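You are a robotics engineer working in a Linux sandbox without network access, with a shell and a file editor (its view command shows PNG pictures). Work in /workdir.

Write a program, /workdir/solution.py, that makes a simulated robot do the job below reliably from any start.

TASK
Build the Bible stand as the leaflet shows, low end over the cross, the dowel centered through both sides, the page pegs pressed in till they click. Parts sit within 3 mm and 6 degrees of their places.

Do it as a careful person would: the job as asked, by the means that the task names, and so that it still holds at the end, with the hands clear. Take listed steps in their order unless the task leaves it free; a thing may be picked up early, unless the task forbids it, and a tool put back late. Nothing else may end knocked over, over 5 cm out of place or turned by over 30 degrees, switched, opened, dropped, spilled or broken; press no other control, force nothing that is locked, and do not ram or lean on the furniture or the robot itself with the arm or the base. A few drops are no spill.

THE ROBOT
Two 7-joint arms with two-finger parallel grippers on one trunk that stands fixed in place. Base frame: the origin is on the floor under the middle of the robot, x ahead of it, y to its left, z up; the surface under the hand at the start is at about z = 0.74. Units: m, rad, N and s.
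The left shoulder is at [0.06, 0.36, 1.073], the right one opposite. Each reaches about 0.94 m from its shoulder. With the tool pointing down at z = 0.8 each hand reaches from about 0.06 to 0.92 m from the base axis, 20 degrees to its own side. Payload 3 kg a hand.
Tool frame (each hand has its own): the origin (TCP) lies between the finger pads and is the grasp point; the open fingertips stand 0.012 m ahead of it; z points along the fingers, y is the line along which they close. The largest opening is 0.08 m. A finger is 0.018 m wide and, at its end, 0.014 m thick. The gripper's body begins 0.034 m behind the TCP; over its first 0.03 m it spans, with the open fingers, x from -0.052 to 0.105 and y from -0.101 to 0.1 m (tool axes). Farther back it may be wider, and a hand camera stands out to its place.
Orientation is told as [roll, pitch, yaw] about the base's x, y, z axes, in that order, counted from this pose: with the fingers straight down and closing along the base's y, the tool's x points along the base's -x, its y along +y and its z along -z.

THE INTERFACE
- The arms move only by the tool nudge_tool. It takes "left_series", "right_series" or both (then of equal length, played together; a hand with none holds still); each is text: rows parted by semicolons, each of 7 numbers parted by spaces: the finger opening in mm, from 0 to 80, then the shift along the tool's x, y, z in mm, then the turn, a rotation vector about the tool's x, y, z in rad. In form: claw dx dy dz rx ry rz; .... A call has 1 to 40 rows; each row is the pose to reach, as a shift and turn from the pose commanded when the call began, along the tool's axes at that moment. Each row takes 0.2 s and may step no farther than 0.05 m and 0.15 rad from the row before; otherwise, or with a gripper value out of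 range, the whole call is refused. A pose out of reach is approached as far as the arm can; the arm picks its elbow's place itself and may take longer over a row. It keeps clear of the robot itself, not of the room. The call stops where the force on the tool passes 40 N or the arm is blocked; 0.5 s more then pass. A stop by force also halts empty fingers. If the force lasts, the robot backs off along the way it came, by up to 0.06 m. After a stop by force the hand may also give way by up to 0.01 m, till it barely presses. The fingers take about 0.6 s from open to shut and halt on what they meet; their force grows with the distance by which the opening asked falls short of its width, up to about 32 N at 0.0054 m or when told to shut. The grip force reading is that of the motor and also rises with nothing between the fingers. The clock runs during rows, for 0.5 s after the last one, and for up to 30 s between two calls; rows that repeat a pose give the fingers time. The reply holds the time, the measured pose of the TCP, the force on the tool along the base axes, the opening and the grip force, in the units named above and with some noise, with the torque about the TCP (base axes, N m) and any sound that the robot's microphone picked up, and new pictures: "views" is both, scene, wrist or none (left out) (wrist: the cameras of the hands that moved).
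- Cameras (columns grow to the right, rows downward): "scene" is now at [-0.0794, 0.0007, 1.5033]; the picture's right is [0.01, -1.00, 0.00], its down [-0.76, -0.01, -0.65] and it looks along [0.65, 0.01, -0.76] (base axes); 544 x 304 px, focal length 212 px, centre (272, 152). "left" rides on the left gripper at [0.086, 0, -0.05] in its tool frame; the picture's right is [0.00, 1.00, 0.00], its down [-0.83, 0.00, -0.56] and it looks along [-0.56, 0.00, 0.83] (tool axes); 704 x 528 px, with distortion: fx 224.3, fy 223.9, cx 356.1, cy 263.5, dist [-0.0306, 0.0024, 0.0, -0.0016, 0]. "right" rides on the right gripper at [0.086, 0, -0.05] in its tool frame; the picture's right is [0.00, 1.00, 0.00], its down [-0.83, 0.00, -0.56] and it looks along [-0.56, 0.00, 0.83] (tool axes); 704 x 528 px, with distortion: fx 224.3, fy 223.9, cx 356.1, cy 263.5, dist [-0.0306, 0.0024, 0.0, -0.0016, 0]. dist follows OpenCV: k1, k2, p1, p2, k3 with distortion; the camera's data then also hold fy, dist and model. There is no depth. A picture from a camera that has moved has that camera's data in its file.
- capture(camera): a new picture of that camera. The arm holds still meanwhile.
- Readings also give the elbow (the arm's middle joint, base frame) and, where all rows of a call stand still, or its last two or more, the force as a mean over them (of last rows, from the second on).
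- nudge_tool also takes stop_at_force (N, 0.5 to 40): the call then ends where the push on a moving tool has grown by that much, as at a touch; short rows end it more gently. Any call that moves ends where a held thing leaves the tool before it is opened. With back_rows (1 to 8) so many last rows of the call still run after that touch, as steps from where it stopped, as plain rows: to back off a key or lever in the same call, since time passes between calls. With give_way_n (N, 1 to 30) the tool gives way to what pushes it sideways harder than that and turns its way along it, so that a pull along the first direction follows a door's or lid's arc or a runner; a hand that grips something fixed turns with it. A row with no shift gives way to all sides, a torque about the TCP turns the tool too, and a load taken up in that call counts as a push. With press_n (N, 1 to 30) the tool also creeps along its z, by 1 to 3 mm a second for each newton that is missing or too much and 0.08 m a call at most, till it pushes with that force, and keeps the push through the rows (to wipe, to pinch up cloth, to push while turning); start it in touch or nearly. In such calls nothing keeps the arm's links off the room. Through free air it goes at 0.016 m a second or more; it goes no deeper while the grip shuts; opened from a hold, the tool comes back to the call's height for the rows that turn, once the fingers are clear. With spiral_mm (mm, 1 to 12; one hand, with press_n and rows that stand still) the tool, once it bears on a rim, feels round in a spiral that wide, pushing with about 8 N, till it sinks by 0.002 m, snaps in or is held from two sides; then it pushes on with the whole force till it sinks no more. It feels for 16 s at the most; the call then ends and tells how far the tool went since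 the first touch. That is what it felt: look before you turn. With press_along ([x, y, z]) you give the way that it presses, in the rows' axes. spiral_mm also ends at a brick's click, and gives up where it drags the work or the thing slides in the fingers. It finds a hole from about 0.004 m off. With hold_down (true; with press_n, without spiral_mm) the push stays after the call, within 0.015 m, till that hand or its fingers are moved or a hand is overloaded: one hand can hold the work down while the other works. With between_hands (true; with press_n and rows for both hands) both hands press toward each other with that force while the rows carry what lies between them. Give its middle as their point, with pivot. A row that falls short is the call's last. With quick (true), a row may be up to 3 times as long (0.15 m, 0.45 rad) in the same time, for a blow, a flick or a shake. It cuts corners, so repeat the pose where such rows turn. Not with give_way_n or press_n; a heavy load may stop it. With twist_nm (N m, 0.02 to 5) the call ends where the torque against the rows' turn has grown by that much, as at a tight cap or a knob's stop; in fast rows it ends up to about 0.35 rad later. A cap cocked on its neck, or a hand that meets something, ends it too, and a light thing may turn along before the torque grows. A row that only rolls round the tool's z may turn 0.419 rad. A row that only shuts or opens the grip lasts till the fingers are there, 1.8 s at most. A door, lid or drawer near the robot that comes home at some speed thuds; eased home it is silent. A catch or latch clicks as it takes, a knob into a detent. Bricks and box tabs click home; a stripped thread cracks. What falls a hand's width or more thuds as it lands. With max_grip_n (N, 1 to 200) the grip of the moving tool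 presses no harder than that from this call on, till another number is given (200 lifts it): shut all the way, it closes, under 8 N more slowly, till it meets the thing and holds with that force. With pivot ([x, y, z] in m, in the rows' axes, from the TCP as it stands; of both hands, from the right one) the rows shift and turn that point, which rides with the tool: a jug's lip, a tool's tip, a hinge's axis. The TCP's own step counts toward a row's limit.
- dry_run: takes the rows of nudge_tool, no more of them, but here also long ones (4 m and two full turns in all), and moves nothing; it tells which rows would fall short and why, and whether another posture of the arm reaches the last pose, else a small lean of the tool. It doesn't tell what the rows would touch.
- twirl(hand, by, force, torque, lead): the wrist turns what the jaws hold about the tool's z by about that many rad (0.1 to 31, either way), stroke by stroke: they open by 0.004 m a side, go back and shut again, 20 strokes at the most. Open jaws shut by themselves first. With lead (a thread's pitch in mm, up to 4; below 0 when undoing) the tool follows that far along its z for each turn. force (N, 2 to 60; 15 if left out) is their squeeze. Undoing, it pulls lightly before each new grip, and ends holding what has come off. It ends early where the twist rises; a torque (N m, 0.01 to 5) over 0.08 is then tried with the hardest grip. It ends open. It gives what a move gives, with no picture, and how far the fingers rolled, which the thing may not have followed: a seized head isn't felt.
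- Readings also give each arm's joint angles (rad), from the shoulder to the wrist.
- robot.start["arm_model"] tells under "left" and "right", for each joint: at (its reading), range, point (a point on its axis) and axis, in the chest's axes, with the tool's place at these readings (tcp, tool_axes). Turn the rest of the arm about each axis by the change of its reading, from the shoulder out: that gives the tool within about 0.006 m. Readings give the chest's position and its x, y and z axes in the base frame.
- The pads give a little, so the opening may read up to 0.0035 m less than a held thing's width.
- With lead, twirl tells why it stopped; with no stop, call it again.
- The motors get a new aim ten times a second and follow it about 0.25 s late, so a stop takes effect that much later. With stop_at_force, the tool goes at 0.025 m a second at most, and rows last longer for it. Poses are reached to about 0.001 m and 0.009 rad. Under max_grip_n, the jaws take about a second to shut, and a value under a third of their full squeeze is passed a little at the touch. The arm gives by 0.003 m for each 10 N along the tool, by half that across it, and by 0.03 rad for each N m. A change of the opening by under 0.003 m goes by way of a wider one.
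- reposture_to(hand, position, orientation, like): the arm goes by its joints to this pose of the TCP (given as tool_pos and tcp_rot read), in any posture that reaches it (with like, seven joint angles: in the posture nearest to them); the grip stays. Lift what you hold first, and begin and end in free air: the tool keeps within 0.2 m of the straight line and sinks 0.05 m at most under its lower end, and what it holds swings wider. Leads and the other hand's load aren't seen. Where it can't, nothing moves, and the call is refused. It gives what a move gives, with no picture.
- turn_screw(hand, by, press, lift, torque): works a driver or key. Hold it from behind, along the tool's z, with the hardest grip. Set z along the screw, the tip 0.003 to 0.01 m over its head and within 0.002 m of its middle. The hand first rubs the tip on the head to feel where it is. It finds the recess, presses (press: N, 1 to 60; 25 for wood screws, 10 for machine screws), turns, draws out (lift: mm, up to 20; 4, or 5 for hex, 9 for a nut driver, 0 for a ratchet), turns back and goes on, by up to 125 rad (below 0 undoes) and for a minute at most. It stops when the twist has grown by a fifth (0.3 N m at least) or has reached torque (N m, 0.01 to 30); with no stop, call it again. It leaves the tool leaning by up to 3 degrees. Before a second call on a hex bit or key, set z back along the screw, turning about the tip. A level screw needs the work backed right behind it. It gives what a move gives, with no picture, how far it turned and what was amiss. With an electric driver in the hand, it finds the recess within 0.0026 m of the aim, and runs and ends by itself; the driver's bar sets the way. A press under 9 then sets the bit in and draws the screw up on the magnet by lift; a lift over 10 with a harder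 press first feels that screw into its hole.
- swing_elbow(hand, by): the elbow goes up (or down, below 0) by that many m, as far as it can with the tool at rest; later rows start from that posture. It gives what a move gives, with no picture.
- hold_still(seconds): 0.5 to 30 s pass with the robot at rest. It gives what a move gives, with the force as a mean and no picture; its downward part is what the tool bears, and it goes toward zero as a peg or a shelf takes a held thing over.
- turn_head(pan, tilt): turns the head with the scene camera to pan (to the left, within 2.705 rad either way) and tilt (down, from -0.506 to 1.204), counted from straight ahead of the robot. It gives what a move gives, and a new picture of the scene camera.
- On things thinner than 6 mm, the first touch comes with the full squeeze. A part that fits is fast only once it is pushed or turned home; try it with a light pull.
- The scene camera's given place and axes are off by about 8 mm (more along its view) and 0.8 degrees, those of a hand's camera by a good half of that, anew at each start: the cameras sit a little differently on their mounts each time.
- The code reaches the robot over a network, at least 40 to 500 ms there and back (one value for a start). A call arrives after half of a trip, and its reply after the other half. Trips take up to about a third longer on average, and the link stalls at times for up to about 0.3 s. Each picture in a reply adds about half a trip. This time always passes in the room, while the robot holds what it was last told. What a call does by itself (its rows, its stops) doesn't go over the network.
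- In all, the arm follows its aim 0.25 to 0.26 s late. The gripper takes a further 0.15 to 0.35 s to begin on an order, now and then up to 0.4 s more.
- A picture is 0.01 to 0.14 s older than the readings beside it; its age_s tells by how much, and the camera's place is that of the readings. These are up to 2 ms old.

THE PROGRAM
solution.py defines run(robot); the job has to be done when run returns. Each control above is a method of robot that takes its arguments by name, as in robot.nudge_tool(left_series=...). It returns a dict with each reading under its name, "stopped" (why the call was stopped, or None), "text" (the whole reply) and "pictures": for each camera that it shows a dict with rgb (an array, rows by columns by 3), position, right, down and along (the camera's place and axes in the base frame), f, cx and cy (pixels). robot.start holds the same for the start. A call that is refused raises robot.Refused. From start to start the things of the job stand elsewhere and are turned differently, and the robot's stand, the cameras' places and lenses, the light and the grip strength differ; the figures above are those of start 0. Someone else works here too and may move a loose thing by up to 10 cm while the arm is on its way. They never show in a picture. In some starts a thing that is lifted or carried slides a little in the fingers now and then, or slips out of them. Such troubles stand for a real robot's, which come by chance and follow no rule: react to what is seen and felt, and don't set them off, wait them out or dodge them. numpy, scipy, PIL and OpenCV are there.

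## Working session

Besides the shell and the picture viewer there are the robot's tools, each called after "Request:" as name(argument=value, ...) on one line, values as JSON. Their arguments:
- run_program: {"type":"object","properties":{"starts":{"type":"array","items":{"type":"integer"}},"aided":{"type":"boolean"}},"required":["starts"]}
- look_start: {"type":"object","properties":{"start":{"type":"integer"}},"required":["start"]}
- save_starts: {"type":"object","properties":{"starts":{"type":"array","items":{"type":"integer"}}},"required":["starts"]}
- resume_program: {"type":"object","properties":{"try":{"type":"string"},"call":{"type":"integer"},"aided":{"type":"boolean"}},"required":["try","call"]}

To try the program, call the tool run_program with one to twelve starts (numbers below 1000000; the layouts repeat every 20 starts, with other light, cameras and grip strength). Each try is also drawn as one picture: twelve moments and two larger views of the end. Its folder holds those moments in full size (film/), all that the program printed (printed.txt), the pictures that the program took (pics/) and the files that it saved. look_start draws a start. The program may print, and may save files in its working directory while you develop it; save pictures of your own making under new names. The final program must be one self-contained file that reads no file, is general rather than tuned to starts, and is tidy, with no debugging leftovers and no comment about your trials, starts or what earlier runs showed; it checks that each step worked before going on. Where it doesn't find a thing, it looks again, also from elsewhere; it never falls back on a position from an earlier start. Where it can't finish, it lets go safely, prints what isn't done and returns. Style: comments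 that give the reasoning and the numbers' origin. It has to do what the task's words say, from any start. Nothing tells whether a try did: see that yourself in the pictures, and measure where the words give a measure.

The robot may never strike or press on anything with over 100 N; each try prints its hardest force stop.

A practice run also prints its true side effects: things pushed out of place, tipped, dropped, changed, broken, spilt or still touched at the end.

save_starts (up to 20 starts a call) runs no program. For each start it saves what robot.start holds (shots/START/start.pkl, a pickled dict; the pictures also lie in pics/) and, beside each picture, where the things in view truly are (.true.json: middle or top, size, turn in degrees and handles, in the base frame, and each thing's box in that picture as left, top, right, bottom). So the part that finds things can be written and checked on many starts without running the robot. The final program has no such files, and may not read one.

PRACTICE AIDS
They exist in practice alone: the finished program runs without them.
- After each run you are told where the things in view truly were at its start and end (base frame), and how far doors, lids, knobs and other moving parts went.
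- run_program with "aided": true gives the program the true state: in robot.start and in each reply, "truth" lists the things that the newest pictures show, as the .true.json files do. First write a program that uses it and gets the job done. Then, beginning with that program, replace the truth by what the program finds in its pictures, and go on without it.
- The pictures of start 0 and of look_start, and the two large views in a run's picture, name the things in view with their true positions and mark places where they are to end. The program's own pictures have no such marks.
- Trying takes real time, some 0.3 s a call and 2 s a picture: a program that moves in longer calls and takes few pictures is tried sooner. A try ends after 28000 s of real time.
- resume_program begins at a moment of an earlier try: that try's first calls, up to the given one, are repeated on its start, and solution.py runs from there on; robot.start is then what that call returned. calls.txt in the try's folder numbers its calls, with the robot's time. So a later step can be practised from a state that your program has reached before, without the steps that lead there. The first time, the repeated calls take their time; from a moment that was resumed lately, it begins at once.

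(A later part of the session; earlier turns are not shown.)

```bash
cd /workdir; cat src/a_geom* src/b_parts* src/c_vision*
```

```text
import heapq
from functools import cache, cached_property
from itertools import product

import cv2
import numpy as np
from numpy.linalg import inv
from scipy.optimize import least_squares
from scipy.spatial.transform import Rotation

MM = 1e-3
DEG = np.pi / 180
TABLE = 0.74
X, Y, Z = np.eye(3)


class Trouble(Exception):
    """A step did not work out."""


# --------------------------------------------------------------------------
# Poses are 4 x 4 matrices.
# --------------------------------------------------------------------------

def pose(position=(0, 0, 0), axes=None):
    T = np.eye(4)
    T[:3, 3] = position
    if axes is not None:
        T[:3, :3] = axes
    return T


def shift(x=0.0, y=0.0, z=0.0):
    return pose((x, y, z))


def turn(axis, angle):
    return pose(axes=cv2.Rodrigues(np.asarray(axis, float) * angle)[0])


def twist(six):
    """The pose given by a shift and a rotation vector."""
    return pose(six[:3], cv2.Rodrigues(np.asarray(six[3:], float))[0])


def untwist(T):
    return np.r_[T[:3, 3], Rotation.from_matrix(T[:3, :3]).as_rotvec()]


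def apply(T, points):
    return np.asarray(points, float) @ T[:3, :3].T + T[:3, 3]


def unit(v):
    return v / (np.linalg.norm(v, axis=-1, keepdims=True) + 1e-12)


def heading(v):
    return np.arctan2(v[1], v[0])


def wrap(angle):
    return (angle + np.pi) % (2 * np.pi) - np.pi


def apart(A, B):
    """Distance and angle between two poses."""
    d = untwist(inv(A) @ B)
    return np.linalg.norm(d[:3]), np.linalg.norm(d[3:])


def frame_of(position, z, x):
    """The pose with this z axis whose x axis comes nearest to `x`."""
    z = unit(z)
    y = unit(np.cross(z, x))
    return pose(position, np.c_[np.cross(y, z), y, z])


# --------------------------------------------------------------------------
# Shapes: edges to look for, and convex blocks that hide things and may be hit.
# A block is six planes (outward normal, offset).
# --------------------------------------------------------------------------

def block(x0, x1, y0, y1, z0, z1, rise=0.0):
    """A box in mm; its top is z1 at x0 and climbs by `rise` per unit of x."""
    k = np.hypot(1, rise)
    planes = np.array([[-1, 0, 0, x0], [1, 0, 0, -x1], [0, -1, 0, y0], [0, 1, 0, -y1], [0, 0, -1, z0],
                       [-rise / k, 0, 1 / k, (rise * x0 - z1) / k]], float)
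    return planes * [1, 1, 1, MM]


def placed(blocks, T):
    return np.asarray(blocks) @ inv(T)


def distances(points, blocks):
    """Lower bound of the distance of each point from the blocks; below zero inside one."""
    planes = blocks.reshape(-1, 4).astype(np.float32)
    heights = planes[:, :3] @ points.T.astype(np.float32) + planes[:, 3:]
    return heights.reshape(len(blocks), 6, len(points)).max(1).min(0, initial=1.0)


def clearance(points, blocks):
    return distances(points, blocks).min(initial=1.0)


def free_share(eye, points, blocks, slack=0.4 * MM):
    """How much of the way from the eye to each point is clear of the blocks (grazing by `slack` is free)."""
    start = (blocks[..., :3] @ eye + blocks[..., 3] + slack)[..., None]
    rate = blocks[..., :3] @ (points - eye).T
    cut = -start / np.where(np.abs(rate) < 1e-12, 1e-12, rate)
    enter = np.where(rate < 0, cut, 0).max(1)
    leave = np.where(rate >= 0, cut, 1).min(1)
    return np.where(enter < leave, enter, 1).min(0, initial=1)


def hidden(eye, points, blocks, slack=0.4 * MM):
    return free_share(eye, points, blocks, slack) < 1


class Shape:
    """Edge samples of a part in its own frame. Sizes are given in mm."""

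    def __init__(self, name, blocks, rounding=0.0):
        self.name, self.blocks, self.rounding = name, np.array(blocks), rounding * MM
        self.samples = np.zeros((0, 4, 3))      # point, tangent, the normals of its two faces
        self.labels = []
        self.rings = np.zeros((0, 3))           # turned parts: height, radius, slope of the outline
        self.symmetries = [np.eye(4)]           # the turns that leave it as it is

    def line(self, a, b, n1, n2, label, step=3.0):
        a, b = np.array(a, float), np.array(b, float)
        length = np.linalg.norm(b - a)
        if length < 4:
            return
        # 1.5 mm from the corners, where edges run together in the picture.
        share = np.linspace(1.5, length - 1.5, max(3, round(length / step))) / length
        rows = [[(a + (b - a) * s) * MM, (b - a) / length, n1, n2] for s in share]
        self.samples = np.concatenate([self.samples, rows])
        self.labels += [label] * len(rows)

    def loop(self, corners, normal, label, step=3.0):
        """A mark or an opening on one face."""
        for i, a in enumerate(corners):
            self.line(a, corners[(i + 1) % len(corners)], normal, normal, f"{label}{i}", step)

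    def circle(self, centre, radius, normal, label, rim=False, count=20):
        """The mouth of a hole, or with `rim` the end of a cylinder."""
        u = unit(np.cross(normal, [0.3, 0.5, 0.8]))
        v = np.cross(normal, u)
        for a in np.arange(count) * 2 * np.pi / count:
            out = u * np.cos(a) + v * np.sin(a)
            row = [(centre + radius * out) * MM, np.cross(normal, out), normal, out if rim else normal]
            self.samples = np.concatenate([self.samples, [row]])
            self.labels.append(label)

    def board(self, outline, thickness, step=3.0):
        """A board cut to an anticlockwise (x, z) outline, with y across it."""
        P = np.array([[x, 0, z] for x, z in outline], float)
        normals = [np.cross(Y, unit(b - a)) for a, b in zip(P, np.roll(P, -1, 0))]
        h = Y * thickness / 2
        for i, (a, b) in enumerate(zip(P, np.roll(P, -1, 0))):
            self.line(a + h, b + h, normals[i], Y, f"e{i}", step)
            self.line(b - h, a - h, normals[i], -Y, f"e{i}", step)
            self.line(a - h, a + h, normals[i], normals[i - 1], f"c{i}", 1.5)

    @cached_property
    def points(self):
        """Points on the edges and round the rings."""
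        around = np.arange(8) * np.pi / 4
        rings = [(r * np.cos(a), r * np.sin(a), z) for z, r, _ in self.rings for a in around]
        return np.r_[self.samples[:, 0], np.reshape(rings, (-1, 3))]

    @cached_property
    def middle(self):
        return (self.points.min(0) + self.points.max(0)) / 2

    @cached_property
    def radius(self):
        return np.linalg.norm(self.points - self.middle, axis=1).max()

    @cached_property
    def probes(self):
        """Points spread evenly inside the shape, 3 to 8 mm outside it, and along its edges."""
        low, high = self.points.min(0) - 8 * MM, self.points.max(0) + 8 * MM
        points = low + (high - low) * (np.arange(4000)[:, None] * [0.8191725, 0.6710436, 0.5497005] % 1)
        gap = distances(points, self.blocks)
        return points[gap < -0.3 * MM][:90], points[gap > 3 * MM][:60], self.points[::1 + len(self.points) // 90]

    @cached_property
    def levers(self):
        """About how far its ends lie from each of its axes."""
        variance = self.probes[0].var(0)
        return 1.7 * np.sqrt(variance.sum() - variance)

    @property
    def turned(self):
        return len(self.rings) > 0

    def edges(self, eye):
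        """Points and tangents of the edges that face an eye (in the part's frame), and their labels."""
        point, tangent, n1, n2 = self.samples.transpose(1, 0, 2)
        look = unit(eye - point)
        facing = np.array([(look * n1).sum(1), (look * n2).sum(1)])
        # A rounded edge shows in its middle if both faces are seen, else where the line of sight touches it.
        middle, square = unit(n1 + n2), (n1 * n2).sum(1, keepdims=True)
        touch = unit(np.cross(tangent, look))
        touch *= np.sign((touch * middle).sum(1, keepdims=True))
        out = np.where(facing.min(0)[:, None] > 0.05, middle, touch)
        convex = (np.cross(n1, n2) * tangent).sum(1, keepdims=True) > 0.1
        point = point + convex * self.rounding * (out - (n1 + n2) / (1 + square))
        # A turned part is smooth, so its rims show only where they are its outline.
        keep = (facing.max(0) > 0.12) & ~(self.turned & (facing.min(0) > 0.14))
        point, tangent, labels = point[keep], tangent[keep], np.array(self.labels)[keep]
        if not self.turned:
            keep = ~hidden(eye, point, self.blocks)
            return point[keep], tangent[keep], labels[keep]
        # The outline of a turned part is where the line of sight touches each ring.
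        z, r, slope = self.rings.T
        cos = (r + slope * (eye[2] - z)) / max(np.hypot(eye[0], eye[1]), 1e-6)
        seen = np.abs(cos) < 0.95
        for side in (-1, 1):
            a = heading(eye) + side * np.arccos(cos[seen])
            out = np.c_[np.cos(a), np.sin(a), 0 * a]
            point = np.r_[point, out * r[seen, None] + Z * z[seen, None]]
            tangent = np.r_[tangent, unit(out * slope[seen, None] + Z)]
            labels = np.r_[labels, ["outline"] * seen.sum()]
        keep = ~hidden(eye, point, self.blocks, slack=1.5 * MM)
        return point[keep], tangent[keep], labels[keep]


class Part:
    """A shape in a pose; `seat` is set once it is mounted."""

    def __init__(self, shape, place):
        self.shape, self.pose, self.seat = shape, place, None

    def blocks(self):
        return placed(self.shape.blocks, self.pose)

    def points(self):
        return apply(self.pose, self.shape.points)

    def middle(self):
        return apply(self.pose, self.shape.middle)

    def propped(self):
        """Whether a flat board lies on something else than the table."""
        return self.middle()[2] > TABLE + self.shape.points[:, 1].max() + 2.5 * MM

    def gap(self, other, enough=1.0):
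        """How near the two come to each other; below zero if they overlap. Beyond `enough`, a lower bound will do."""
        T = inv(self.pose) @ other.pose
        rough = clearance(apply(T, [other.shape.middle]), self.shape.blocks) - other.shape.radius
        if rough > enough:
            return rough
        return min(clearance(apply(T, other.shape.points), self.shape.blocks),
                   clearance(apply(inv(T), self.shape.points), other.shape.blocks))

    def twins(self):
        """The poses that mean the same. Of a turned part, the first has its x axis pointing down."""
        T = frame_of(self.pose[:3, 3], self.pose[:3, 2], 0.02 * X - Z) if self.shape.turned else self.pose
        return [T @ S for S in self.shape.symmetries]

    def twin(self, near):
        """The one of them that is turned most like another pose."""
        T = max(self.twins(), key=lambda T: (T * near)[:3, :3].sum())
        return frame_of(T[:3, 3], T[:3, 2], near[:3, 0]) if self.shape.turned else T


# --------------------------------------------------------------------------
# The kit, in mm, measured in close pictures.
# --------------------------------------------------------------------------

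SLOT_Y = 65.0           # the sides stand this far from the middle of the plinth
TAB = 13.5              # the tab under a side
NOTCHES = (-58.0, -18.0, 20.0, 58.0)    # along a side: the ledge's, then the three rails'
NOTCH_DEPTH = 18.0      # under the sloped edge
LAP = 14.0              # depth of the notches in a rail and in the ledge
HOLE = np.array([36.0, 0.0, 33.5])      # the dowel's hole in a side
PEG_Y = 40.0            # the holes in the ledge
PIN = 10.0


def slope_top(x):
    """Height of a side's sloped edge over its shoulders."""
    return 80.6 + 0.6 * x


def make_plinth():
    """Origin in the middle of the top, x away from the cross."""
    s = Shape("plinth", [block(-80, 80, -100, 100, -22, 0)], 2.0)
    s.board([(-80, -22), (80, -22), (80, 0), (-80, 0)], 200, step=4)
    for y in (-SLOT_Y, SLOT_Y):
        s.loop([(x, y + dy, -0.3) for x, dy in ((-45.6, -5), (45.6, -5), (45.6, 5), (-45.6, 5))], Z, f"slot{y:+.0f}_")
    half = [(-70.8, 2.6), (-47.5, 2.6), (-47.5, 11.7), (-42.3, 11.7), (-42.3, 2.6), (-33.5, 2.6)]
    s.loop([(x, y, 0.3) for x, y in half] + [(x, -y, 0.3) for x, y in half[::-1]], Z, "cross", step=1.5)
    return s


def make_side():
    """Origin between the shoulders, x toward the high end."""
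    outline = [(-75, 0), (-45, 0), (-45, -TAB), (45, -TAB), (45, 0), (75, 0), (75, slope_top(75))]
    blocks, right = [block(-45, 45, -4.5, 4.5, -TAB, 1)], 75
    for x in NOTCHES[::-1]:
        half = 6.35 if x == NOTCHES[0] else 4.85
        a, b, floor = x + half, x - half, slope_top(x) - NOTCH_DEPTH
        outline += [(a, slope_top(a)), (a, floor), (b, floor), (b, slope_top(b))]
        blocks += [block(a, right, -4.5, 4.5, 0, slope_top(a), 0.6), block(b - 1, a + 1, -4.5, 4.5, 0, floor)]
        right = b
    s = Shape("side", blocks + [block(-75, right, -4.5, 4.5, 0, slope_top(-75), 0.6)], 0.8)
    s.board(outline + [(-75, slope_top(-75))], 9)
    for side in (-1, 1):
        s.circle(HOLE + side * 4.5 * Y, 5.6, side * Y, "hole")
    return s


def make_bar(name, height, thickness):
    """A rail or the ledge. Origin in the middle of the top, x along it."""
    h, low, lap = thickness / 2, -height, LAP - height
    s = Shape(name, [block(-100, 100, -h, h, lap, 0)] +
              [block(a, b, -h, h, low, lap + 1) for a, b in ((-100, -70.2), (-59.8, 59.8), (70.2, 100))], 0.8)
    s.board([(-100, low), (-70.2, low), (-70.2, lap), (-59.8, lap), (-59.8, low), (59.8, low), (59.8, lap),
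             (70.2, lap), (70.2, low), (100, low), (100, 0), (-100, 0)], thickness, step=4)
    s.height, s.thickness = height, thickness
    s.symmetries.append(turn(Z, np.pi))
    return s


def make_ledge():
    s = make_bar("ledge", 54, 12)
    for x in (-PEG_Y, PEG_Y):
        s.circle(X * x, 3.3, Z, f"hole{x:+.0f}")
    return s


def make_dowel():
    """Origin in the middle, z along it."""
    s = Shape("dowel", [block(-5, 5, -5, 5, -90, 90)])
    taper = [(end * z, r, -0.45 * end) for end in (-1, 1) for z, r in ((87.8, 4.7), (88.5, 4.4), (89.2, 4.1))]
    s.rings = np.array([(z, 5, 0) for z in np.linspace(-85, 85, 58)] + taper) * [MM, MM, 1]
    for end in (-1, 1):
        s.circle(Z * 90 * end, 3.7, Z * end, f"end{end}", rim=True, count=32)
    s.symmetries = [turn(Z, a * DEG) @ turn(X, flip) for a in range(0, 360, 8) for flip in (0, np.pi)]
    return s


def make_peg():
    """Origin at the shoulder over the pin, z toward the knob."""
    s = Shape("peg", [block(-5.7, 5.7, -5.7, 5.7, 0, 25), block(-2.2, 2.2, -2.2, 2.2, -PIN, 1)])
    s.rings = np.array([(z * MM, 5.75 * MM, 0) for z in np.linspace(1.5, 15, 10)] +
                       [(z * MM, 2.25 * MM, 0) for z in np.linspace(-8, -1.5, 6)] +
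                       [(z * MM, 5.75 * MM, 0) for z in (21.5, 22.5)])
    s.circle(Z * 0.0, 5.75, -Z, "shoulder", rim=True, count=16)
    s.circle(Z * -PIN, 1.6, -Z, "tip", rim=True, count=10)
    s.circle(Z * 24.3, 5.0, Z, "top", rim=True, count=16)
    s.symmetries = [turn(Z, a * DEG) for a in range(0, 360, 15)]
    return s


PLINTH, SIDE, RAIL, LEDGE = make_plinth(), make_side(), make_bar("rail", 30, 9), make_ledge()
DOWEL, PEG = make_dowel(), make_peg()


# --------------------------------------------------------------------------
# The hand, in its tool frame: the given sizes, filled in from pictures of it.
# --------------------------------------------------------------------------

DOWN = pose(axes=np.diag([-1.0, 1.0, -1.0]))    # the tool at roll = pitch = yaw = 0
LENS = pose((0.086, 0, -0.05), [[0, -0.8268, -0.5625], [1, 0, 0], [0, -0.5625, 0.8268]])
LENS_ELEVATION = np.arctan2(0.8268, 0.5625)     # how far below the horizon the camera then looks
CAMERA_BOXES = [3, 4]
GROOVE = 4 * MM         # a shallow groove crosses the pads this far ahead of the TCP
FINGERTIP = 11.5 * MM   # ahead of the TCP
FINGER = 9 * MM         # half its width


@cache
def hand_shape(opening):
    """Boxes in mm: body, flange, rear box, camera, its stalk, wrist, then each finger in four steps."""
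    boxes = [(-22, 22, -103, 103, -108, -34), (-31, 31, -35, 35, -110, -60), (-53, -25, -18, 18, -82, -42),
             (74, 112, -16, 16, -84, -47), (30, 85, -6, 6, -98, -72), (-46, 46, -92, 92, -150, -108),
             (-48, 48, -48, 48, -260, -150)]
    h = opening / 2
    for x, inner, outer, z0, z1 in ((9, 0, 14.5, -7, 11.5), (10, 5, 20, -14, -7), (10.5, 9, 24, -19, -14),
                                    (11, 12, 26.5, -34, -19)):
        boxes += [(-x, x, h + inner, h + outer, z0, z1), (-x, x, -h - outer, -h - inner, z0, z1)]
    s = Shape("hand", [block(*box) for box in boxes])
    corners = np.array([[*product(box[:2], box[2:4], box[4:])] for box in boxes])
    s.points = MM * np.concatenate([np.linspace(box[i], box[i + k], 2 + int(np.abs(box[i + k] - box[i]).max() / 20))
                                    for box in corners for i in range(8) for k in (1, 2, 4) if not i & k])
    return s


def hand(tool, opening):
    return Part(hand_shape(round(opening)), tool)


# --------------------------------------------------------------------------
# Seeing: the known shapes are fitted to the edges in the pictures.
# --------------------------------------------------------------------------

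class View:
    """A picture, the pose of its camera, and what of the hands is in its way."""

    def __init__(self, picture, nominal, mount, blockers):
        self.nominal, self.eye, self.blockers = nominal, nominal @ mount, blockers
        self.focal = np.array([picture["f"], picture.get("fy", picture["f"])])
        self.centre = np.array([picture["cx"], picture["cy"]]) - 0.5     # given from the corner of a pixel
        self.dist = np.array(picture.get("dist", np.zeros(5)), float)
        self.rgb = np.ascontiguousarray(picture["rgb"], np.uint8)
        self.image = cv2.GaussianBlur(self.rgb.astype(np.float32), (0, 0), 0.6)

    def pixels(self, points):
        """Pixels of points in the camera's frame, by OpenCV's lens model."""
        depth = np.maximum(points[..., 2], 1e-3)
        x, y = np.clip(points[..., 0] / depth, -2.2, 2.2), np.clip(points[..., 1] / depth, -2.2, 2.2)
        k1, k2, p1, p2, k3 = self.dist
        r2 = x * x + y * y
        g = 1 + r2 * (k1 + r2 * (k2 + r2 * k3))
        return np.stack([x * g + 2 * p1 * x * y + p2 * (r2 + 2 * x * x),
                         y * g + p1 * (r2 + 2 * y * y) + 2 * p2 * x * y], -1) * self.focal + self.centre

    def project(self, points):
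        return self.pixels(apply(inv(self.eye), points))

    def rays(self, uv):
        """Directions in the camera's frame."""
        flat = (np.asarray(uv, float).reshape(-1, 1, 2) - self.centre) / self.focal
        flat = cv2.undistortPointsIter(flat, np.eye(3), self.dist, None, None, (cv2.TERM_CRITERIA_COUNT, 10, 0))[:, 0]
        return unit(np.c_[flat, np.ones(len(flat))])

    def depths(self, blocks, step):
        """How far each pixel sees before one of the blocks, 2 m at most; worked out in squares of `step` pixels."""
        rows, columns = self.rgb.shape[:2]
        uv = np.stack(np.meshgrid(np.arange(step / 2, columns, step), np.arange(step / 2, rows, step)), -1)
        rays = self.rays(uv)
        shares = free_share(self.eye[:3, 3], apply(self.eye, 2 * rays / rays[:, 2:]), blocks)
        return cv2.resize(2 * shares.reshape(uv.shape[:2]).astype(np.float32), (columns, rows), interpolation=cv2.INTER_NEAREST)

    def free(self):
        """The pixels that no hand covers, with 8 pixels to spare."""
        return cv2.erode(self.depths(self.blockers, 8), np.ones((17, 17))) == 2

    def inside(self, uv, margin=5):
        rows, columns = self.image.shape[:2]
        return ((uv > margin) & (uv < [columns - margin, rows - margin])).all(-1)

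    def edge_strength(self, uv, normal, reach):
        """Colour change per pixel along each normal, in half pixels from -reach to reach, and the brightness."""
        steps = np.arange(-2 * reach - 1, 2 * reach + 2) * 0.5
        along = normal[:, ::-1] * [1, -1]
        colour = 0
        for t in (-1.2, 0, 1.2):
            at = ((uv + t * along)[:, None] + steps[:, None] * normal[:, None]).astype(np.float32)
            colour += cv2.remap(self.image, at, None, cv2.INTER_CUBIC, borderMode=cv2.BORDER_REPLICATE) / 3
        return np.linalg.norm(colour[:, 2:] - colour[:, :-2], axis=2), colour[:, 1:-1].mean(2)


class Sight:
    """One shape in one view. `place(x)` is its pose, and `eye(x)` the camera's, for the unknowns x."""

    def __init__(self, view, shape, place, blockers=(), eye=None):
        self.view, self.shape, self.place = view, shape, place
        self.eye = eye or (lambda x: view.eye)
        self.blockers = np.concatenate([view.blockers, np.reshape(blockers, (-1, 6, 4))])

    def measure(self, x, reach):
        """For the visible edge samples: how they move with x, and the edges found within `reach` pixels."""
        T, eye = self.place(x), self.eye(x)
        point, tangent, label = self.shape.edges(apply(inv(T), eye[:3, 3]))
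        to_camera = inv(eye) @ T
        seen = apply(to_camera, point)
        uv = self.view.pixels(seen)
        along = self.view.pixels(apply(to_camera, point + MM * tangent)) - uv
        # Nearer than 4 cm, the 0.3 mm that a shape may be off come to 2 pixels.
        keep = self.view.inside(uv) & (np.linalg.norm(along, axis=1) > 0.2) & (np.linalg.norm(seen, axis=1) > 0.04)
        keep[keep] = ~hidden(eye[:3, 3], apply(T, point[keep]), self.blockers, slack=-0.7 * MM)
        self.uv, self.label, point = uv[keep], label[keep], point[keep]
        self.point = point
        self.normal = unit(along[keep])[:, ::-1] * [1, -1]
        if not keep.any():
            return np.zeros((0, len(x))), np.zeros((0, 4 * reach + 1)), np.zeros((0, 4 * reach + 1))
        moved = [self.view.pixels(apply(inv(self.eye(x + d)) @ self.place(x + d), point)) for d in 1e-5 * np.eye(len(x))]
        rates = ((np.array(moved) - self.uv) * self.normal).sum(2).T / 1e-5
        return (rates, *self.view.edge_strength(self.uv, self.normal, reach))


def find_peaks(strength, brightness):
    """Place (pixels from the middle) and quality (0 to 1) of each peak of the edge strength."""
    left, mid, right = strength[:, :-2], strength[:, 1:-1], strength[:, 2:]
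    fine = 0.5 * (left - right) / np.minimum(left - 2 * mid + right, -1e-6)
    place = (np.arange(mid.shape[1]) - mid.shape[1] // 2 + np.clip(fine, -0.5, 0.5)) * 0.5
    # Grain and wood figure give about 1.5 levels a pixel, more where it is bright.
    floor = 2.5 + 0.03 * brightness[:, 1:-1]
    return place, np.where((mid > left) & (mid >= right), mid ** 2 / (mid ** 2 + floor ** 2), 0)


class Fit:
    """Finds the unknowns x that lay the sights' edges on the pictures' edges.

    `spread` is the standard deviation of x known beforehand. A random search over
    that range picks the right edges, then least squares gives a fraction of a pixel.
    `support` is the share of the visible edge length that was found.
    """

    def __init__(self, sights, spread, search=True):
        self.sights, self.spread = sights, np.array(spread, float)
        self.x = np.zeros(len(self.spread))
        self.support, self.count, self.error = 0.0, 0, self.spread
        if not self.measure(2):
            return
        if search:
            self.search()
        for width in (1.5, 0.8, 0.6):
            if self.measure(4):
                self.refine(width)

    def measure(self, reach):
        self.rates, strength, brightness = map(np.concatenate, zip(*(s.measure(self.x, reach) for s in self.sights)))
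        self.count = len(self.rates)
        if self.count >= 8:
            self.place, self.quality = find_peaks(strength, brightness)
        return self.count >= 8

    def search(self):
        reach = int(np.clip(2.5 * np.percentile(np.linalg.norm(self.rates * self.spread, axis=1), 97) + 2, 4, 40))
        self.measure(reach)
        random = np.random.default_rng(0)
        loose = inv(self.rates.T @ self.rates / self.count + np.diag(0.05 / self.spread ** 2))
        # Some 350 samples will do, if the few that tell a thing no other tells (a rail's ends) are among them.
        worth = 3 + ((self.rates @ loose) * self.rates).sum(1)
        some = random.random(self.count) < 350 * worth / worth.sum()
        rates, quality = self.rates[some], np.pad(self.quality[some], ((0, 0), (6, 6)))
        row, middle = np.arange(len(rates)), quality.shape[1] // 2
        # Later rounds try near the best guesses, in steps shaped by what moves the edges.
        step = np.linalg.cholesky(inv(rates.T @ rates / len(rates) + np.diag(4 / self.spread ** 2)))
        guesses = random.normal(size=(4000, len(self.x))) * self.spread
        for width in (max(reach / 8, 1.5), max(reach / 14, 1.1), 1.0, 0.7):
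            blur = np.exp(-0.5 * (np.arange(-15, 16) * 0.5 / width) ** 2)
            table = np.minimum(cv2.filter2D(quality, -1, blur[None], borderType=cv2.BORDER_CONSTANT), 1)
            index = np.clip(np.rint(2 * guesses @ rates.T).astype(int) + middle, 0, 2 * middle)
            score = table[row, index].mean(1) - 0.004 * ((guesses / self.spread) ** 2).sum(1)
            best = guesses[np.argsort(-score)[:60]]
            near = np.repeat(best, 40, 0)
            guesses = np.r_[best, near + 0.8 * width * random.normal(size=near.shape) @ step.T]
        self.x = self.x + best[0]

    def refine(self, width):
        row, step = np.arange(self.count), np.zeros(len(self.x))
        for _ in range(6):
            miss = self.place - (self.rates @ step)[:, None]
            weight = self.quality * np.exp(-0.5 * (miss / width) ** 2)
            pick = weight.argmax(1)
            self.miss, self.weight = miss[row, pick], weight[row, pick]
            # Neighbouring samples err together, so each counts as if good to 1 pixel only.
            normal = (self.rates.T * self.weight) @ self.rates + np.diag(1 / self.spread ** 2)
            pull = self.rates.T @ (self.weight * self.miss) - (self.x + step) / self.spread ** 2
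            step = step + np.linalg.solve(normal, pull)
        self.x = self.x + step
        self.covariance = np.linalg.inv(normal)
        self.error = np.sqrt(np.diag(self.covariance))
        self.support = self.weight.mean()


def calibrate(views):
    """How a hand's camera sits on its mount, from points matched between its pictures.

    The two rays to one point must meet. The views are turned far against each other,
    which tells all six numbers of the mount to about 0.2 mm and 0.5 mrad.
    """
    sift = cv2.SIFT_create(contrastThreshold=0.015, enable_precise_upscale=True)
    features = []
    for view in views:
        points, marks = sift.detectAndCompute(cv2.cvtColor(view.rgb, cv2.COLOR_RGB2GRAY), view.free().astype(np.uint8))
        features.append((view.rays(cv2.KeyPoint_convert(points)), marks) if len(points) > 1 else None)
    pairs = [(i, j, features[i][0][a.queryIdx], features[j][0][a.trainIdx])
             for i in range(len(views)) for j in range(i) if features[i] and features[j]
             for a, b in cv2.BFMatcher().knnMatch(features[i][1], features[j][1], k=2) if a.distance < 0.75 * b.distance]
    if len(pairs) < 50:
        raise Trouble("the pictures have too little in common to check the camera")
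    first, second, ray1, ray2 = map(np.array, zip(*pairs))
    nominal = np.array([view.nominal for view in views])

    def misses(x, keep):
        eyes = nominal @ twist(x)
        a, b = eyes[first[keep]], eyes[second[keep]]
        u, v = np.einsum("nij,nj->ni", a[:, :3, :3], ray1[keep]), np.einsum("nij,nj->ni", b[:, :3, :3], ray2[keep])
        across_u, across_v = np.cross(a[:, :3, 3] - b[:, :3, 3], u), np.cross(a[:, :3, 3] - b[:, :3, 3], v)
        return views[0].focal[0] * (u * across_v).sum(1) / np.sqrt((across_u ** 2 + across_v ** 2).sum(1))

    x = np.zeros(6)
    for pixels in (10, 3, 1.2):
        keep = np.abs(misses(x, slice(None))) < pixels
        x = least_squares(misses, x, loss="cauchy", f_scale=pixels / 3, x_scale=0.01, args=(keep,)).x
    return twist(x)
```

```bash
cd /workdir; cat src/d_volume* src/e_arms*
```

```text
# --------------------------------------------------------------------------
# Finding: the pictures vote on what each cell of space over the table is made of.
# --------------------------------------------------------------------------

# Mean and deviation of log(red / green), log(blue / green) and log(green), less the table's.
# Measured against the table like this, they hold in any light and for any camera.
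# Sheen trades red for blue, so the second has the first added to it, times the last number.
COLOURS = {"table": ((0.01, 0.0, -0.15), (0.06, 0.07, 0.75), 0),
           "pale": ((0.42, 0.33, 0.15), (0.10, 0.08, 0.5), 1.55),
           "red": ((0.85, 0.31, -0.9), (0.22, 0.16, 0.8), 0.85),
           "dark": ((0.56, 0.41, -0.7), (0.14, 0.11, 0.55), 1.2),
           "brass": ((0.36, -1.0, -0.3), (0.14, 0.40, 0.7), 0)}
MATERIALS = {PLINTH: "dark", SIDE: "red", LEDGE: "dark", RAIL: "pale", DOWEL: "pale", PEG: "brass"}


class Volume:
    CELL = 3 * MM
    CORNER = np.array([0.21, -0.60, TABLE + CELL / 2])
    SIZE = (200, 360, 88)

    def __init__(self, views, known):
        nx, ny, nz = self.SIZE
        self.ground = self.CORNER + self.CELL * np.stack(np.meshgrid(range(nx), range(ny), 0, indexing="ij"), -1)[:, :, 0]
        votes, full = np.zeros((nz, nx, ny, 8), np.uint8), 255 // len(views)
        for view in views:
            camera = np.array([[view.focal[0], 0, view.centre[0]], [0, view.focal[1], view.centre[1]], [0, 0, 1]])
            plain = cv2.initUndistortRectifyMap(camera, view.dist, None, camera, view.rgb.shape[1::-1], cv2.CV_32FC1)
            maps, depths = (cv2.remap(image, *plain, cv2.INTER_NEAREST) for image in (self.classify(view, full), view.depths(known, 4)))
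            to_image = camera @ inv(view.eye)[:3]
            for k in range(nz):
                # Columns of a layer run along y, rows along x.
                H = np.c_[to_image[:, [1, 0]] * self.CELL, to_image @ np.r_[self.CORNER + k * self.CELL * Z, 1]]
                layer, limit = (cv2.warpPerspective(image, H, (ny, nx), flags=cv2.WARP_INVERSE_MAP) for image in (maps, depths))
                # A picture has no say about what lies behind the parts already known.
                depth = H[2, 0] * np.arange(ny) + H[2, 1] * np.arange(nx)[:, None] + H[2, 2]
                cv2.add(votes[k], layer, votes[k], ((depth > 0.03) & (depth < limit)).astype(np.uint8))
        votes = np.ascontiguousarray(votes.transpose(3, 1, 2, 0))
        seen = np.maximum(votes[6], np.float32(3.3 * full))     # fewer than four pictures prove little
        green = votes[0] / seen
        # The floor has the colours of wood, so only what is over the table counts.
        top = cv2.morphologyEx((green[..., 0] > 0.4).astype(np.uint8), cv2.MORPH_OPEN, np.ones((5, 5)))
        column, row, columns, rows = cv2.boundingRect(top)
        table = cv2.rectangle(0 * top, (column, row, columns, rows + 40), 1, cv2.FILLED)     # its back may be hidden
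        self.edges = (votes[7] / seen).astype(np.float16)
        # A cell through which a camera sees the table is empty, so that vote counts double.
        shares = [np.clip(votes[i] / seen - 2 * green, -0.3, 1).astype(np.float16) for i in range(1, 6)]
        # Other things are columns of other colours that reach down to the table.
        filled = np.cumsum(np.where(shares.pop() > 0.6, 1, -3), 2, dtype=np.int16)
        heights = (filled.argmax(2) + 1) * (filled.max(2) > 0) * cv2.erode(table, np.ones((21, 21)), borderValue=0)
        heights = cv2.morphologyEx(heights.astype(np.uint8), cv2.MORPH_OPEN, np.ones((3, 3)))
        # The leaflet shows the parts in their colours, so it goes by its wide foot; from there it rises by 2.7 to 1.
        foot = cv2.morphologyEx(np.uint8((heights > 2) & (self.ground[..., 0] > 0.56)), cv2.MORPH_OPEN, np.ones((1, 51)))
        behind = np.maximum.accumulate(foot).cumsum(0)
        self.heights = np.clip(2.7 * behind, heights, nz).astype(np.uint8)
        open_to = (cv2.dilate(table, np.ones((9, 9))) > 0) & (behind < 4)
        open_to[[0, -1]], open_to[:, [0, -1]] = False, False
        self.safe = cv2.erode(np.uint8(open_to), np.ones((41, 41)), borderValue=0) > 0
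        self.votes = {name: share * open_to[..., None] for name, share in zip([*COLOURS][1:], shares)}

    def clutter(self):
        """Points on the skin of the other things."""
        level, inner = np.arange(self.SIZE[2]), cv2.erode(self.heights, np.ones((3, 3)))
        skin = (level < self.heights[..., None]) & (level >= inner[..., None].astype(int) - 1)
        skin[1::2], skin[:, 1::2] = False, False
        return self.points(skin)

    def spots(self):
        """Points on the table, 3 cm apart and 6 cm from its edges and the leaflet."""
        return self.ground[::10, ::10][self.safe[::10, ::10]]

    def classify(self, view, full):
        """For each pixel, up to `full` points for each colour, for none of them, for counting at all, and for an edge."""
        free, log = view.free(), np.log(view.image + 1)
        colour = np.dstack([log[..., 0] - log[..., 1], log[..., 2] - log[..., 1], log[..., 1]])
        uv = view.project(self.ground[::2, ::2].reshape(-1, 3))
        column, row = uv[view.inside(uv)].astype(int).T
        ground = colour[row, column][free[row, column]]
        # Warm or cold light trades red for blue; the table's excess of green, about 0.27, stays.
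        ground = ground[np.abs(ground[:, 0] + ground[:, 1] + 0.29) < 0.12]
        maps = np.zeros(free.shape + (8,), np.uint8)
        if len(ground) > 50:
            colour -= np.median(ground, 0).astype(np.float32)
            misses = [(colour + np.float32(sheen * Y) * colour[..., :1] - np.float32(mean)) / np.float32(deviation)
                      for mean, deviation, sheen in COLOURS.values()]
            likeness = np.dstack([np.exp(-0.25 * (miss ** 2).sum(2) ** 1.5) for miss in misses])
            change = np.sqrt(sum(cv2.Sobel(view.image, -1, *axis, scale=1 / 8) ** 2 for axis in ((0, 1), (1, 0))).sum(2))
            edges = change ** 2 / (change ** 2 + (5 + 0.06 * view.image.mean(2)) ** 2)
            maps[:] = np.rint(full * np.dstack([likeness, likeness.max(2) < 0.25, free, edges])) * free[..., None]
        return maps

    def cells(self, points):
        index = np.rint((points - self.CORNER) / self.CELL).astype(np.intp)
        return np.ravel_multi_index(tuple(np.moveaxis(index, -1, 0)), self.SIZE, mode="clip")

    def points(self, mask):
        return self.CORNER + self.CELL * np.argwhere(mask)

    def tally(self, shape, poses):
        """For each pose: the shape's material inside it and just outside, the edges, and its height over the table."""
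        votes, means = self.votes[MATERIALS[shape]], []
        for points, cells, below in zip(shape.probes, (votes, votes, self.edges), (-1.5, 0, 0)):
            points = points @ poses[:, :3, :3].transpose(0, 2, 1) + poses[:, None, :3, 3]
            means.append(np.where(points[..., 2] < TABLE - 2 * MM, below, cells.ravel()[self.cells(points)]).mean(1, dtype=np.float32))
        return *means, points[..., 2].min(1) - TABLE

    def score(self, shape, poses):
        inside, outside, edges, height = self.tally(shape, poses)
        return 1.3 * inside - 0.6 * np.maximum(outside, 0) + edges - 3 * np.clip(height - 25 * MM, 0, 0.1)

    def explain(self, part):
        """Takes the votes away in and around a part that has been found."""
        corners = part.points()
        low, high = np.clip((np.array([corners.min(0), corners.max(0)]) - self.CORNER) / self.CELL + [[-3], [4]], 0, self.SIZE).astype(int)
        points = self.points(np.ones(high - low)) + low * self.CELL
        near = self.cells(points[distances(points, part.blocks()) < 5 * MM])
        for votes in self.votes.values():
            votes.ravel()[near] = 0

    def climb(self, shape, poses, random, leaning):
        """Betters each pose by ever smaller random steps; returns them, best first."""
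        count, middle = len(poses), shape.probes[0].mean(0)
        for step in np.repeat([12, 6, 3, 1.5], 4) * MM:
            moves = random.normal(size=(2, count, 25, 3)) * (random.random((2, count, 25, 3)) < 0.4) * step
            moves[:, :, 0] = 0
            shifts, turns = moves[0], moves[1] / shape.levers if leaning else moves[1] * Z / shape.levers.max()
            turns = Rotation.from_rotvec(turns.reshape(-1, 3)).as_matrix().reshape(count, 25, 3, 3)
            children, axes = np.repeat(poses[:, None], 25, 1), poses[:, None, :3, :3]
            children[..., :3, :3] = axes @ turns if leaning else turns @ axes
            children[..., :3, 3] += (axes @ (middle + shifts)[..., None])[..., 0] - children[..., :3, :3] @ middle
            scores = self.score(shape, children.reshape(-1, 4, 4)).reshape(count, 25)
            poses = children[np.arange(count), scores.argmax(1)]
        return poses[np.argsort(-scores.max(1))]

    def search(self, shape, random, wrong, leaning):
        """The likeliest places of a shape, best first: random guesses, of which the best climb uphill.

        Unless `leaning`, it stands or lies square to the table, which leaves far less to try.
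        """
        votes, inside, count = self.votes[MATERIALS[shape]], shape.probes[0], 30000
        seeds, middle = self.points(votes > max(0.3, 0.5 * votes.max())), inside.mean(0)
        if not len(seeds):
            return []
        angles = random.uniform(-np.pi, np.pi, (count, 3)) * [1, 0.2, 1]
        if not leaning:
            angles[:, 1:] = random.integers(4, size=(count, 2)) * [shape is PEG, shape is not PLINTH] * np.pi / 2
        poses = np.tile(np.eye(4), (count, 1, 1))
        poses[:, :3, :3] = Rotation.from_euler("ZYX", angles).as_matrix() @ turn(Y, np.pi / 2 * shape.turned)[:3, :3]
        poses[:, :3, 3] = random.choice(seeds, count) - np.einsum("nij,nj->ni", poses[:, :3, :3], random.choice(inside, count))
        poses = poses[np.argsort(-np.concatenate([self.score(shape, some) for some in np.split(poses, 10)]))[:3000]]
        # No more than 4 from each 3 cm cube go on, lest one place take all the turns.
        cubes = (poses @ np.r_[middle, 1] // 0.03) @ [1, 100, 10000, 0]
        poses = self.climb(shape, poses[np.tril(cubes == cubes[:, None]).sum(1) <= 4][:120], random, leaning)
        found = []
        for T in poses:
            if all(np.linalg.norm(apply(T, middle) - apply(other, middle)) > 15 * MM for other in found + wrong):
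                found.append(T)
        return found


# --------------------------------------------------------------------------
# Moving an arm.
# --------------------------------------------------------------------------

PARKED = [-0.17, -0.66, 0, 2.61, 0, 1.19, -0.17]     # from the arm's model: elbow straight up, wrist unwound


def hand_pose(position, yaw=0.0, pitch=0.0, roll=0.0):
    return pose(position, Rotation.from_euler("xyz", [roll, pitch, yaw]).as_matrix()) @ DOWN


def hand_angles(tool):
    """Yaw, pitch and roll."""
    R = tool @ DOWN
    return np.array([heading(R[:, 0]), -np.arcsin(np.clip(R[2, 0], -1, 1)), np.arctan2(R[2, 1], R[2, 2])])


def eye_pose(position, yaw, elevation):
    """The tool's pose that puts its camera at this position, looking so far below the horizon."""
    axes = hand_pose((0, 0, 0), yaw, elevation - LENS_ELEVATION)
    return shift(*(position - apply(axes, LENS[:3, 3]))) @ axes


def raised(T, height):
    return shift(z=max(0.0, height - T[2, 3])) @ T


def aloft(tool):
    """The pose, raised till the hand clears the stand, which is 148 mm tall."""
    return shift(z=max(0.0, TABLE + 0.175 - hand(tool, 80).points()[:, 2].min())) @ tool


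def path(stops, pace):
    """Rows on straight lines through the stops, with one more at each, lest the arm cut the corner.

    The yaw is swept as a number, so the wrist never winds up.
    """
    poses = []
    for start, goal in zip(stops, stops[1:]):
        if poses and np.allclose(start, goal):
            continue
        a, b = np.r_[start[:3, 3], hand_angles(start)], np.r_[goal[:3, 3], hand_angles(goal)]
        count = int(max(np.linalg.norm(b[:3] - a[:3]) / pace, np.abs(b[3:] - a[3:]).sum() / 0.13)) + 1
        poses += [hand_pose(row[:3], *row[3:]) for row in np.linspace(a, b, count + 1)[1:]] + [goal]
    return poses


class Arm:
    """Moves are worked out from the measured pose, so errors do not add up."""

    def __init__(self, robot, name):
        self.robot, self.name = robot, name
        self.sign = 1 if name == "left" else -1
        self.other, self.opening, self.clicked = None, 80.0, False
        self.hindered = 0                       # how often the other arm was in its way
        self.mount, self.offsets = np.eye(4), []
        self.part, self.grip = None, None       # what it holds, and the pose of that in the tool's frame
        self.read(robot.start)

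    def read(self, reply):
        self.tool = hand_pose(reply[self.name + "_tool_pos"], *reply[self.name + "_tcp_rot"][::-1])
        self.width, self.force = reply[self.name + "_gripper_width"] / MM, reply[self.name + "_wrist_force"]
        self.joints, self.elbow = np.array(reply[self.name + "_joint angles"]), reply[self.name + "_elbow"]
        if self.part and (self.width < 2 or f"({self.name} hand): the held thing left" in reply["text"]):
            part, self.part = self.part, None
            raise Trouble(f"the {part.shape.name} slipped out of the fingers")
        if self.part:
            self.part.pose = self.tool @ self.grip

    def series(self, poses):
        rows = [untwist(inv(self.tool) @ T) / [MM, MM, MM, 1, 1, 1] for T in poses]
        return {self.name + "_series": "; ".join(f"{self.opening:.1f} " + " ".join(f"{v:.4f}" for v in row) for row in rows)}

    def play(self, poses, **options):
        """Runs one row for each pose; returns why it stopped early, or None."""
        for first in range(0, len(poses), 40):
            reply = self.robot.nudge_tool(**self.series(poses[first:first + 40]), views="none", **options)
            self.clicked |= any(sound in reply["text"] for sound in ("snap", "click"))
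            self.hindered += "other arm" in reply["text"]
            self.read(reply)
            self.other.read(reply)
            if reply["stopped"]:
                return reply["stopped"]
        return None

    def strain(self, tool, lean=65):
        """A cost for how awkward a pose is. Near the table the hand may lean 65 degrees before the arm's links come too low."""
        yaw, pitch, _ = hand_angles(tool) / DEG
        slant = np.arccos(np.clip(-tool[2, 2], -1, 1)) / DEG
        if not -175 < self.sign * yaw < 95 or abs(pitch) > 65 or slant > lean:     # the yaw's limits are the last joint's
            return np.inf
        return abs(self.sign * yaw + 20) / 60 + (slant / 45) ** 2 + 15 * max(0, -self.sign * tool[1, 3])

    def reaches(self, *goals):
        """Whether the arm could travel to the first goal, and go on to the others."""
        poses = path([self.tool, aloft(self.tool), aloft(goals[0]), *goals], 45 * MM)
        return "fall short" not in self.robot.dry_run(**self.series(poses[::-1][::1 + len(poses) // 40][::-1]))["text"]

    def move(self, *goals, pace=45 * MM, exact=True):
        """Through free air; the last pose is repeated till the arm, which lags by 0.25 s, is at rest.

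        Rows count from the commanded pose, which lies off the measured one after a push; hence the second go.
        """
        for _ in range(2):
            poses = path([self.tool, *goals], pace)
            stopped = self.play(poses + poses[-1:])
            if stopped and "the held thing left" in stopped:     # late word of a loss already felt
                continue
            if stopped:
                raise Trouble(f"the {self.name} arm was stopped: {stopped}")
            goals = goals[-1:]
            distance, angle = apart(self.tool, goals[0])
            if not exact or distance < 6 * MM and angle < 4 * DEG:
                return
        raise Trouble(f"the {self.name} arm does not reach where it should")

    def travel(self, goal, exact=True):
        """Up, across and down."""
        self.move(aloft(self.tool), aloft(goal), goal, exact=exact)

    def raise_elbow(self):
        """Left to itself, the elbow may drift over to the other arm; straight up it is 0.3 m or more from the middle."""
        if self.sign * self.elbow[1] < 0.2 or self.elbow[2] < 1.25:
            self.read(self.robot.swing_elbow(hand=self.name, by=0.3))

    def park(self):
        """To the side, and into one and the same posture, so that no twist of the joints is carried from step to step."""
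        goal = hand_pose((0.40, 0.42 * self.sign, TABLE + 0.36))
        for _ in range(3):
            if apart(self.tool, goal)[0] > 10 * MM:
                self.travel(goal, exact=False)
                self.raise_elbow()
        if np.abs(self.joints - PARKED).max() > 0.3:
            self.read(self.robot.reposture_to(hand=self.name, position=goal[:3, 3].tolist(), orientation=[0, 0, 0], like=PARKED))
        self.hindered = 0

    def settle(self, goal, tip=(0, 0, 0), way=Z, tolerance=0.35 * MM):
        """Brings a point that rides with the tool onto the line through its goal along `way`.

        The arm answers in steps of about 1 mm and 9 mrad, so this corrects by a share of
        the measured error till that is small, and leaves the turn alone once it is within a step.
        It does not go on against something that it feels.
        """
        for attempt in range(14):
            miss = apply(goal, tip) - apply(self.tool, tip)
            angles = untwist(inv(self.tool) @ goal)[3:]
            angles[np.abs(angles) < (0.005 if attempt < 8 else 0.009)] = 0
            along = miss @ way
            if unit(miss) @ self.force < -2.5:
                return
            if not angles.any() and abs(along) < 1.2 * MM and np.linalg.norm(miss - along * way) < tolerance * (1 + attempt / 10):
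                return
            share = 1.0 if np.linalg.norm(miss) > 2 * MM else 0.6
            aim = shift(*share * miss) @ self.tool @ shift(*tip) @ twist(np.r_[0, 0, 0, 0.8 * angles]) @ inv(shift(*tip))
            if self.play(path([self.tool, aim], 8 * MM), stop_at_force=12):
                raise Trouble(f"the {self.name} hand met something while lining up")

    def slide(self, vector, pace, force, **options):
        """A straight move that ends at a touch; returns whether it did.

        A stop takes 0.25 s, and the arm pushes 3 N harder for each mm it goes on,
        so where a touch is likely the pace (m a row) should be about 1 mm.
        """
        count = int(np.linalg.norm(vector) / pace) + 1
        poses = [shift(*vector * min(1, k / count)) @ self.tool for k in range(1, count + 3)]
        return self.play(poses, stop_at_force=force, **options) is not None

    def fingers(self, opening):
        self.opening = min(opening, 80)
        self.play([self.tool] * 4)

    def hold(self, part, grip):
        self.part, self.grip = part, grip
        part.pose = self.tool @ grip

    def release(self, gap=10):
        self.part = None
        self.fingers(self.width + gap)

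    def back_off(self, distance=0.035):
        self.move(self.tool @ shift(z=-distance), pace=8 * MM, exact=False)

    def blocks(self):
        return hand(self.tool, self.width).blocks()

    def remount(self, mount, views):
        self.mount = mount
        for view in views:
            view.eye = view.nominal @ mount

    def capture(self):
        """A picture's camera data are steadier than the readings, but lie beside them by a fixed offset."""
        picture = self.robot.capture(camera=self.name)["pictures"][self.name]
        axes = Rotation.from_matrix(np.c_[picture["right"], picture["down"], picture["along"]]).as_matrix()
        self.offsets.append(picture["position"] - apply(self.tool, LENS[:3, 3]))
        nominal = pose(picture["position"] - np.mean(self.offsets, 0), axes)
        own = np.delete(self.blocks(), CAMERA_BOXES, 0)
        return View(picture, nominal, self.mount, np.concatenate([own, self.other.blocks()]))
```

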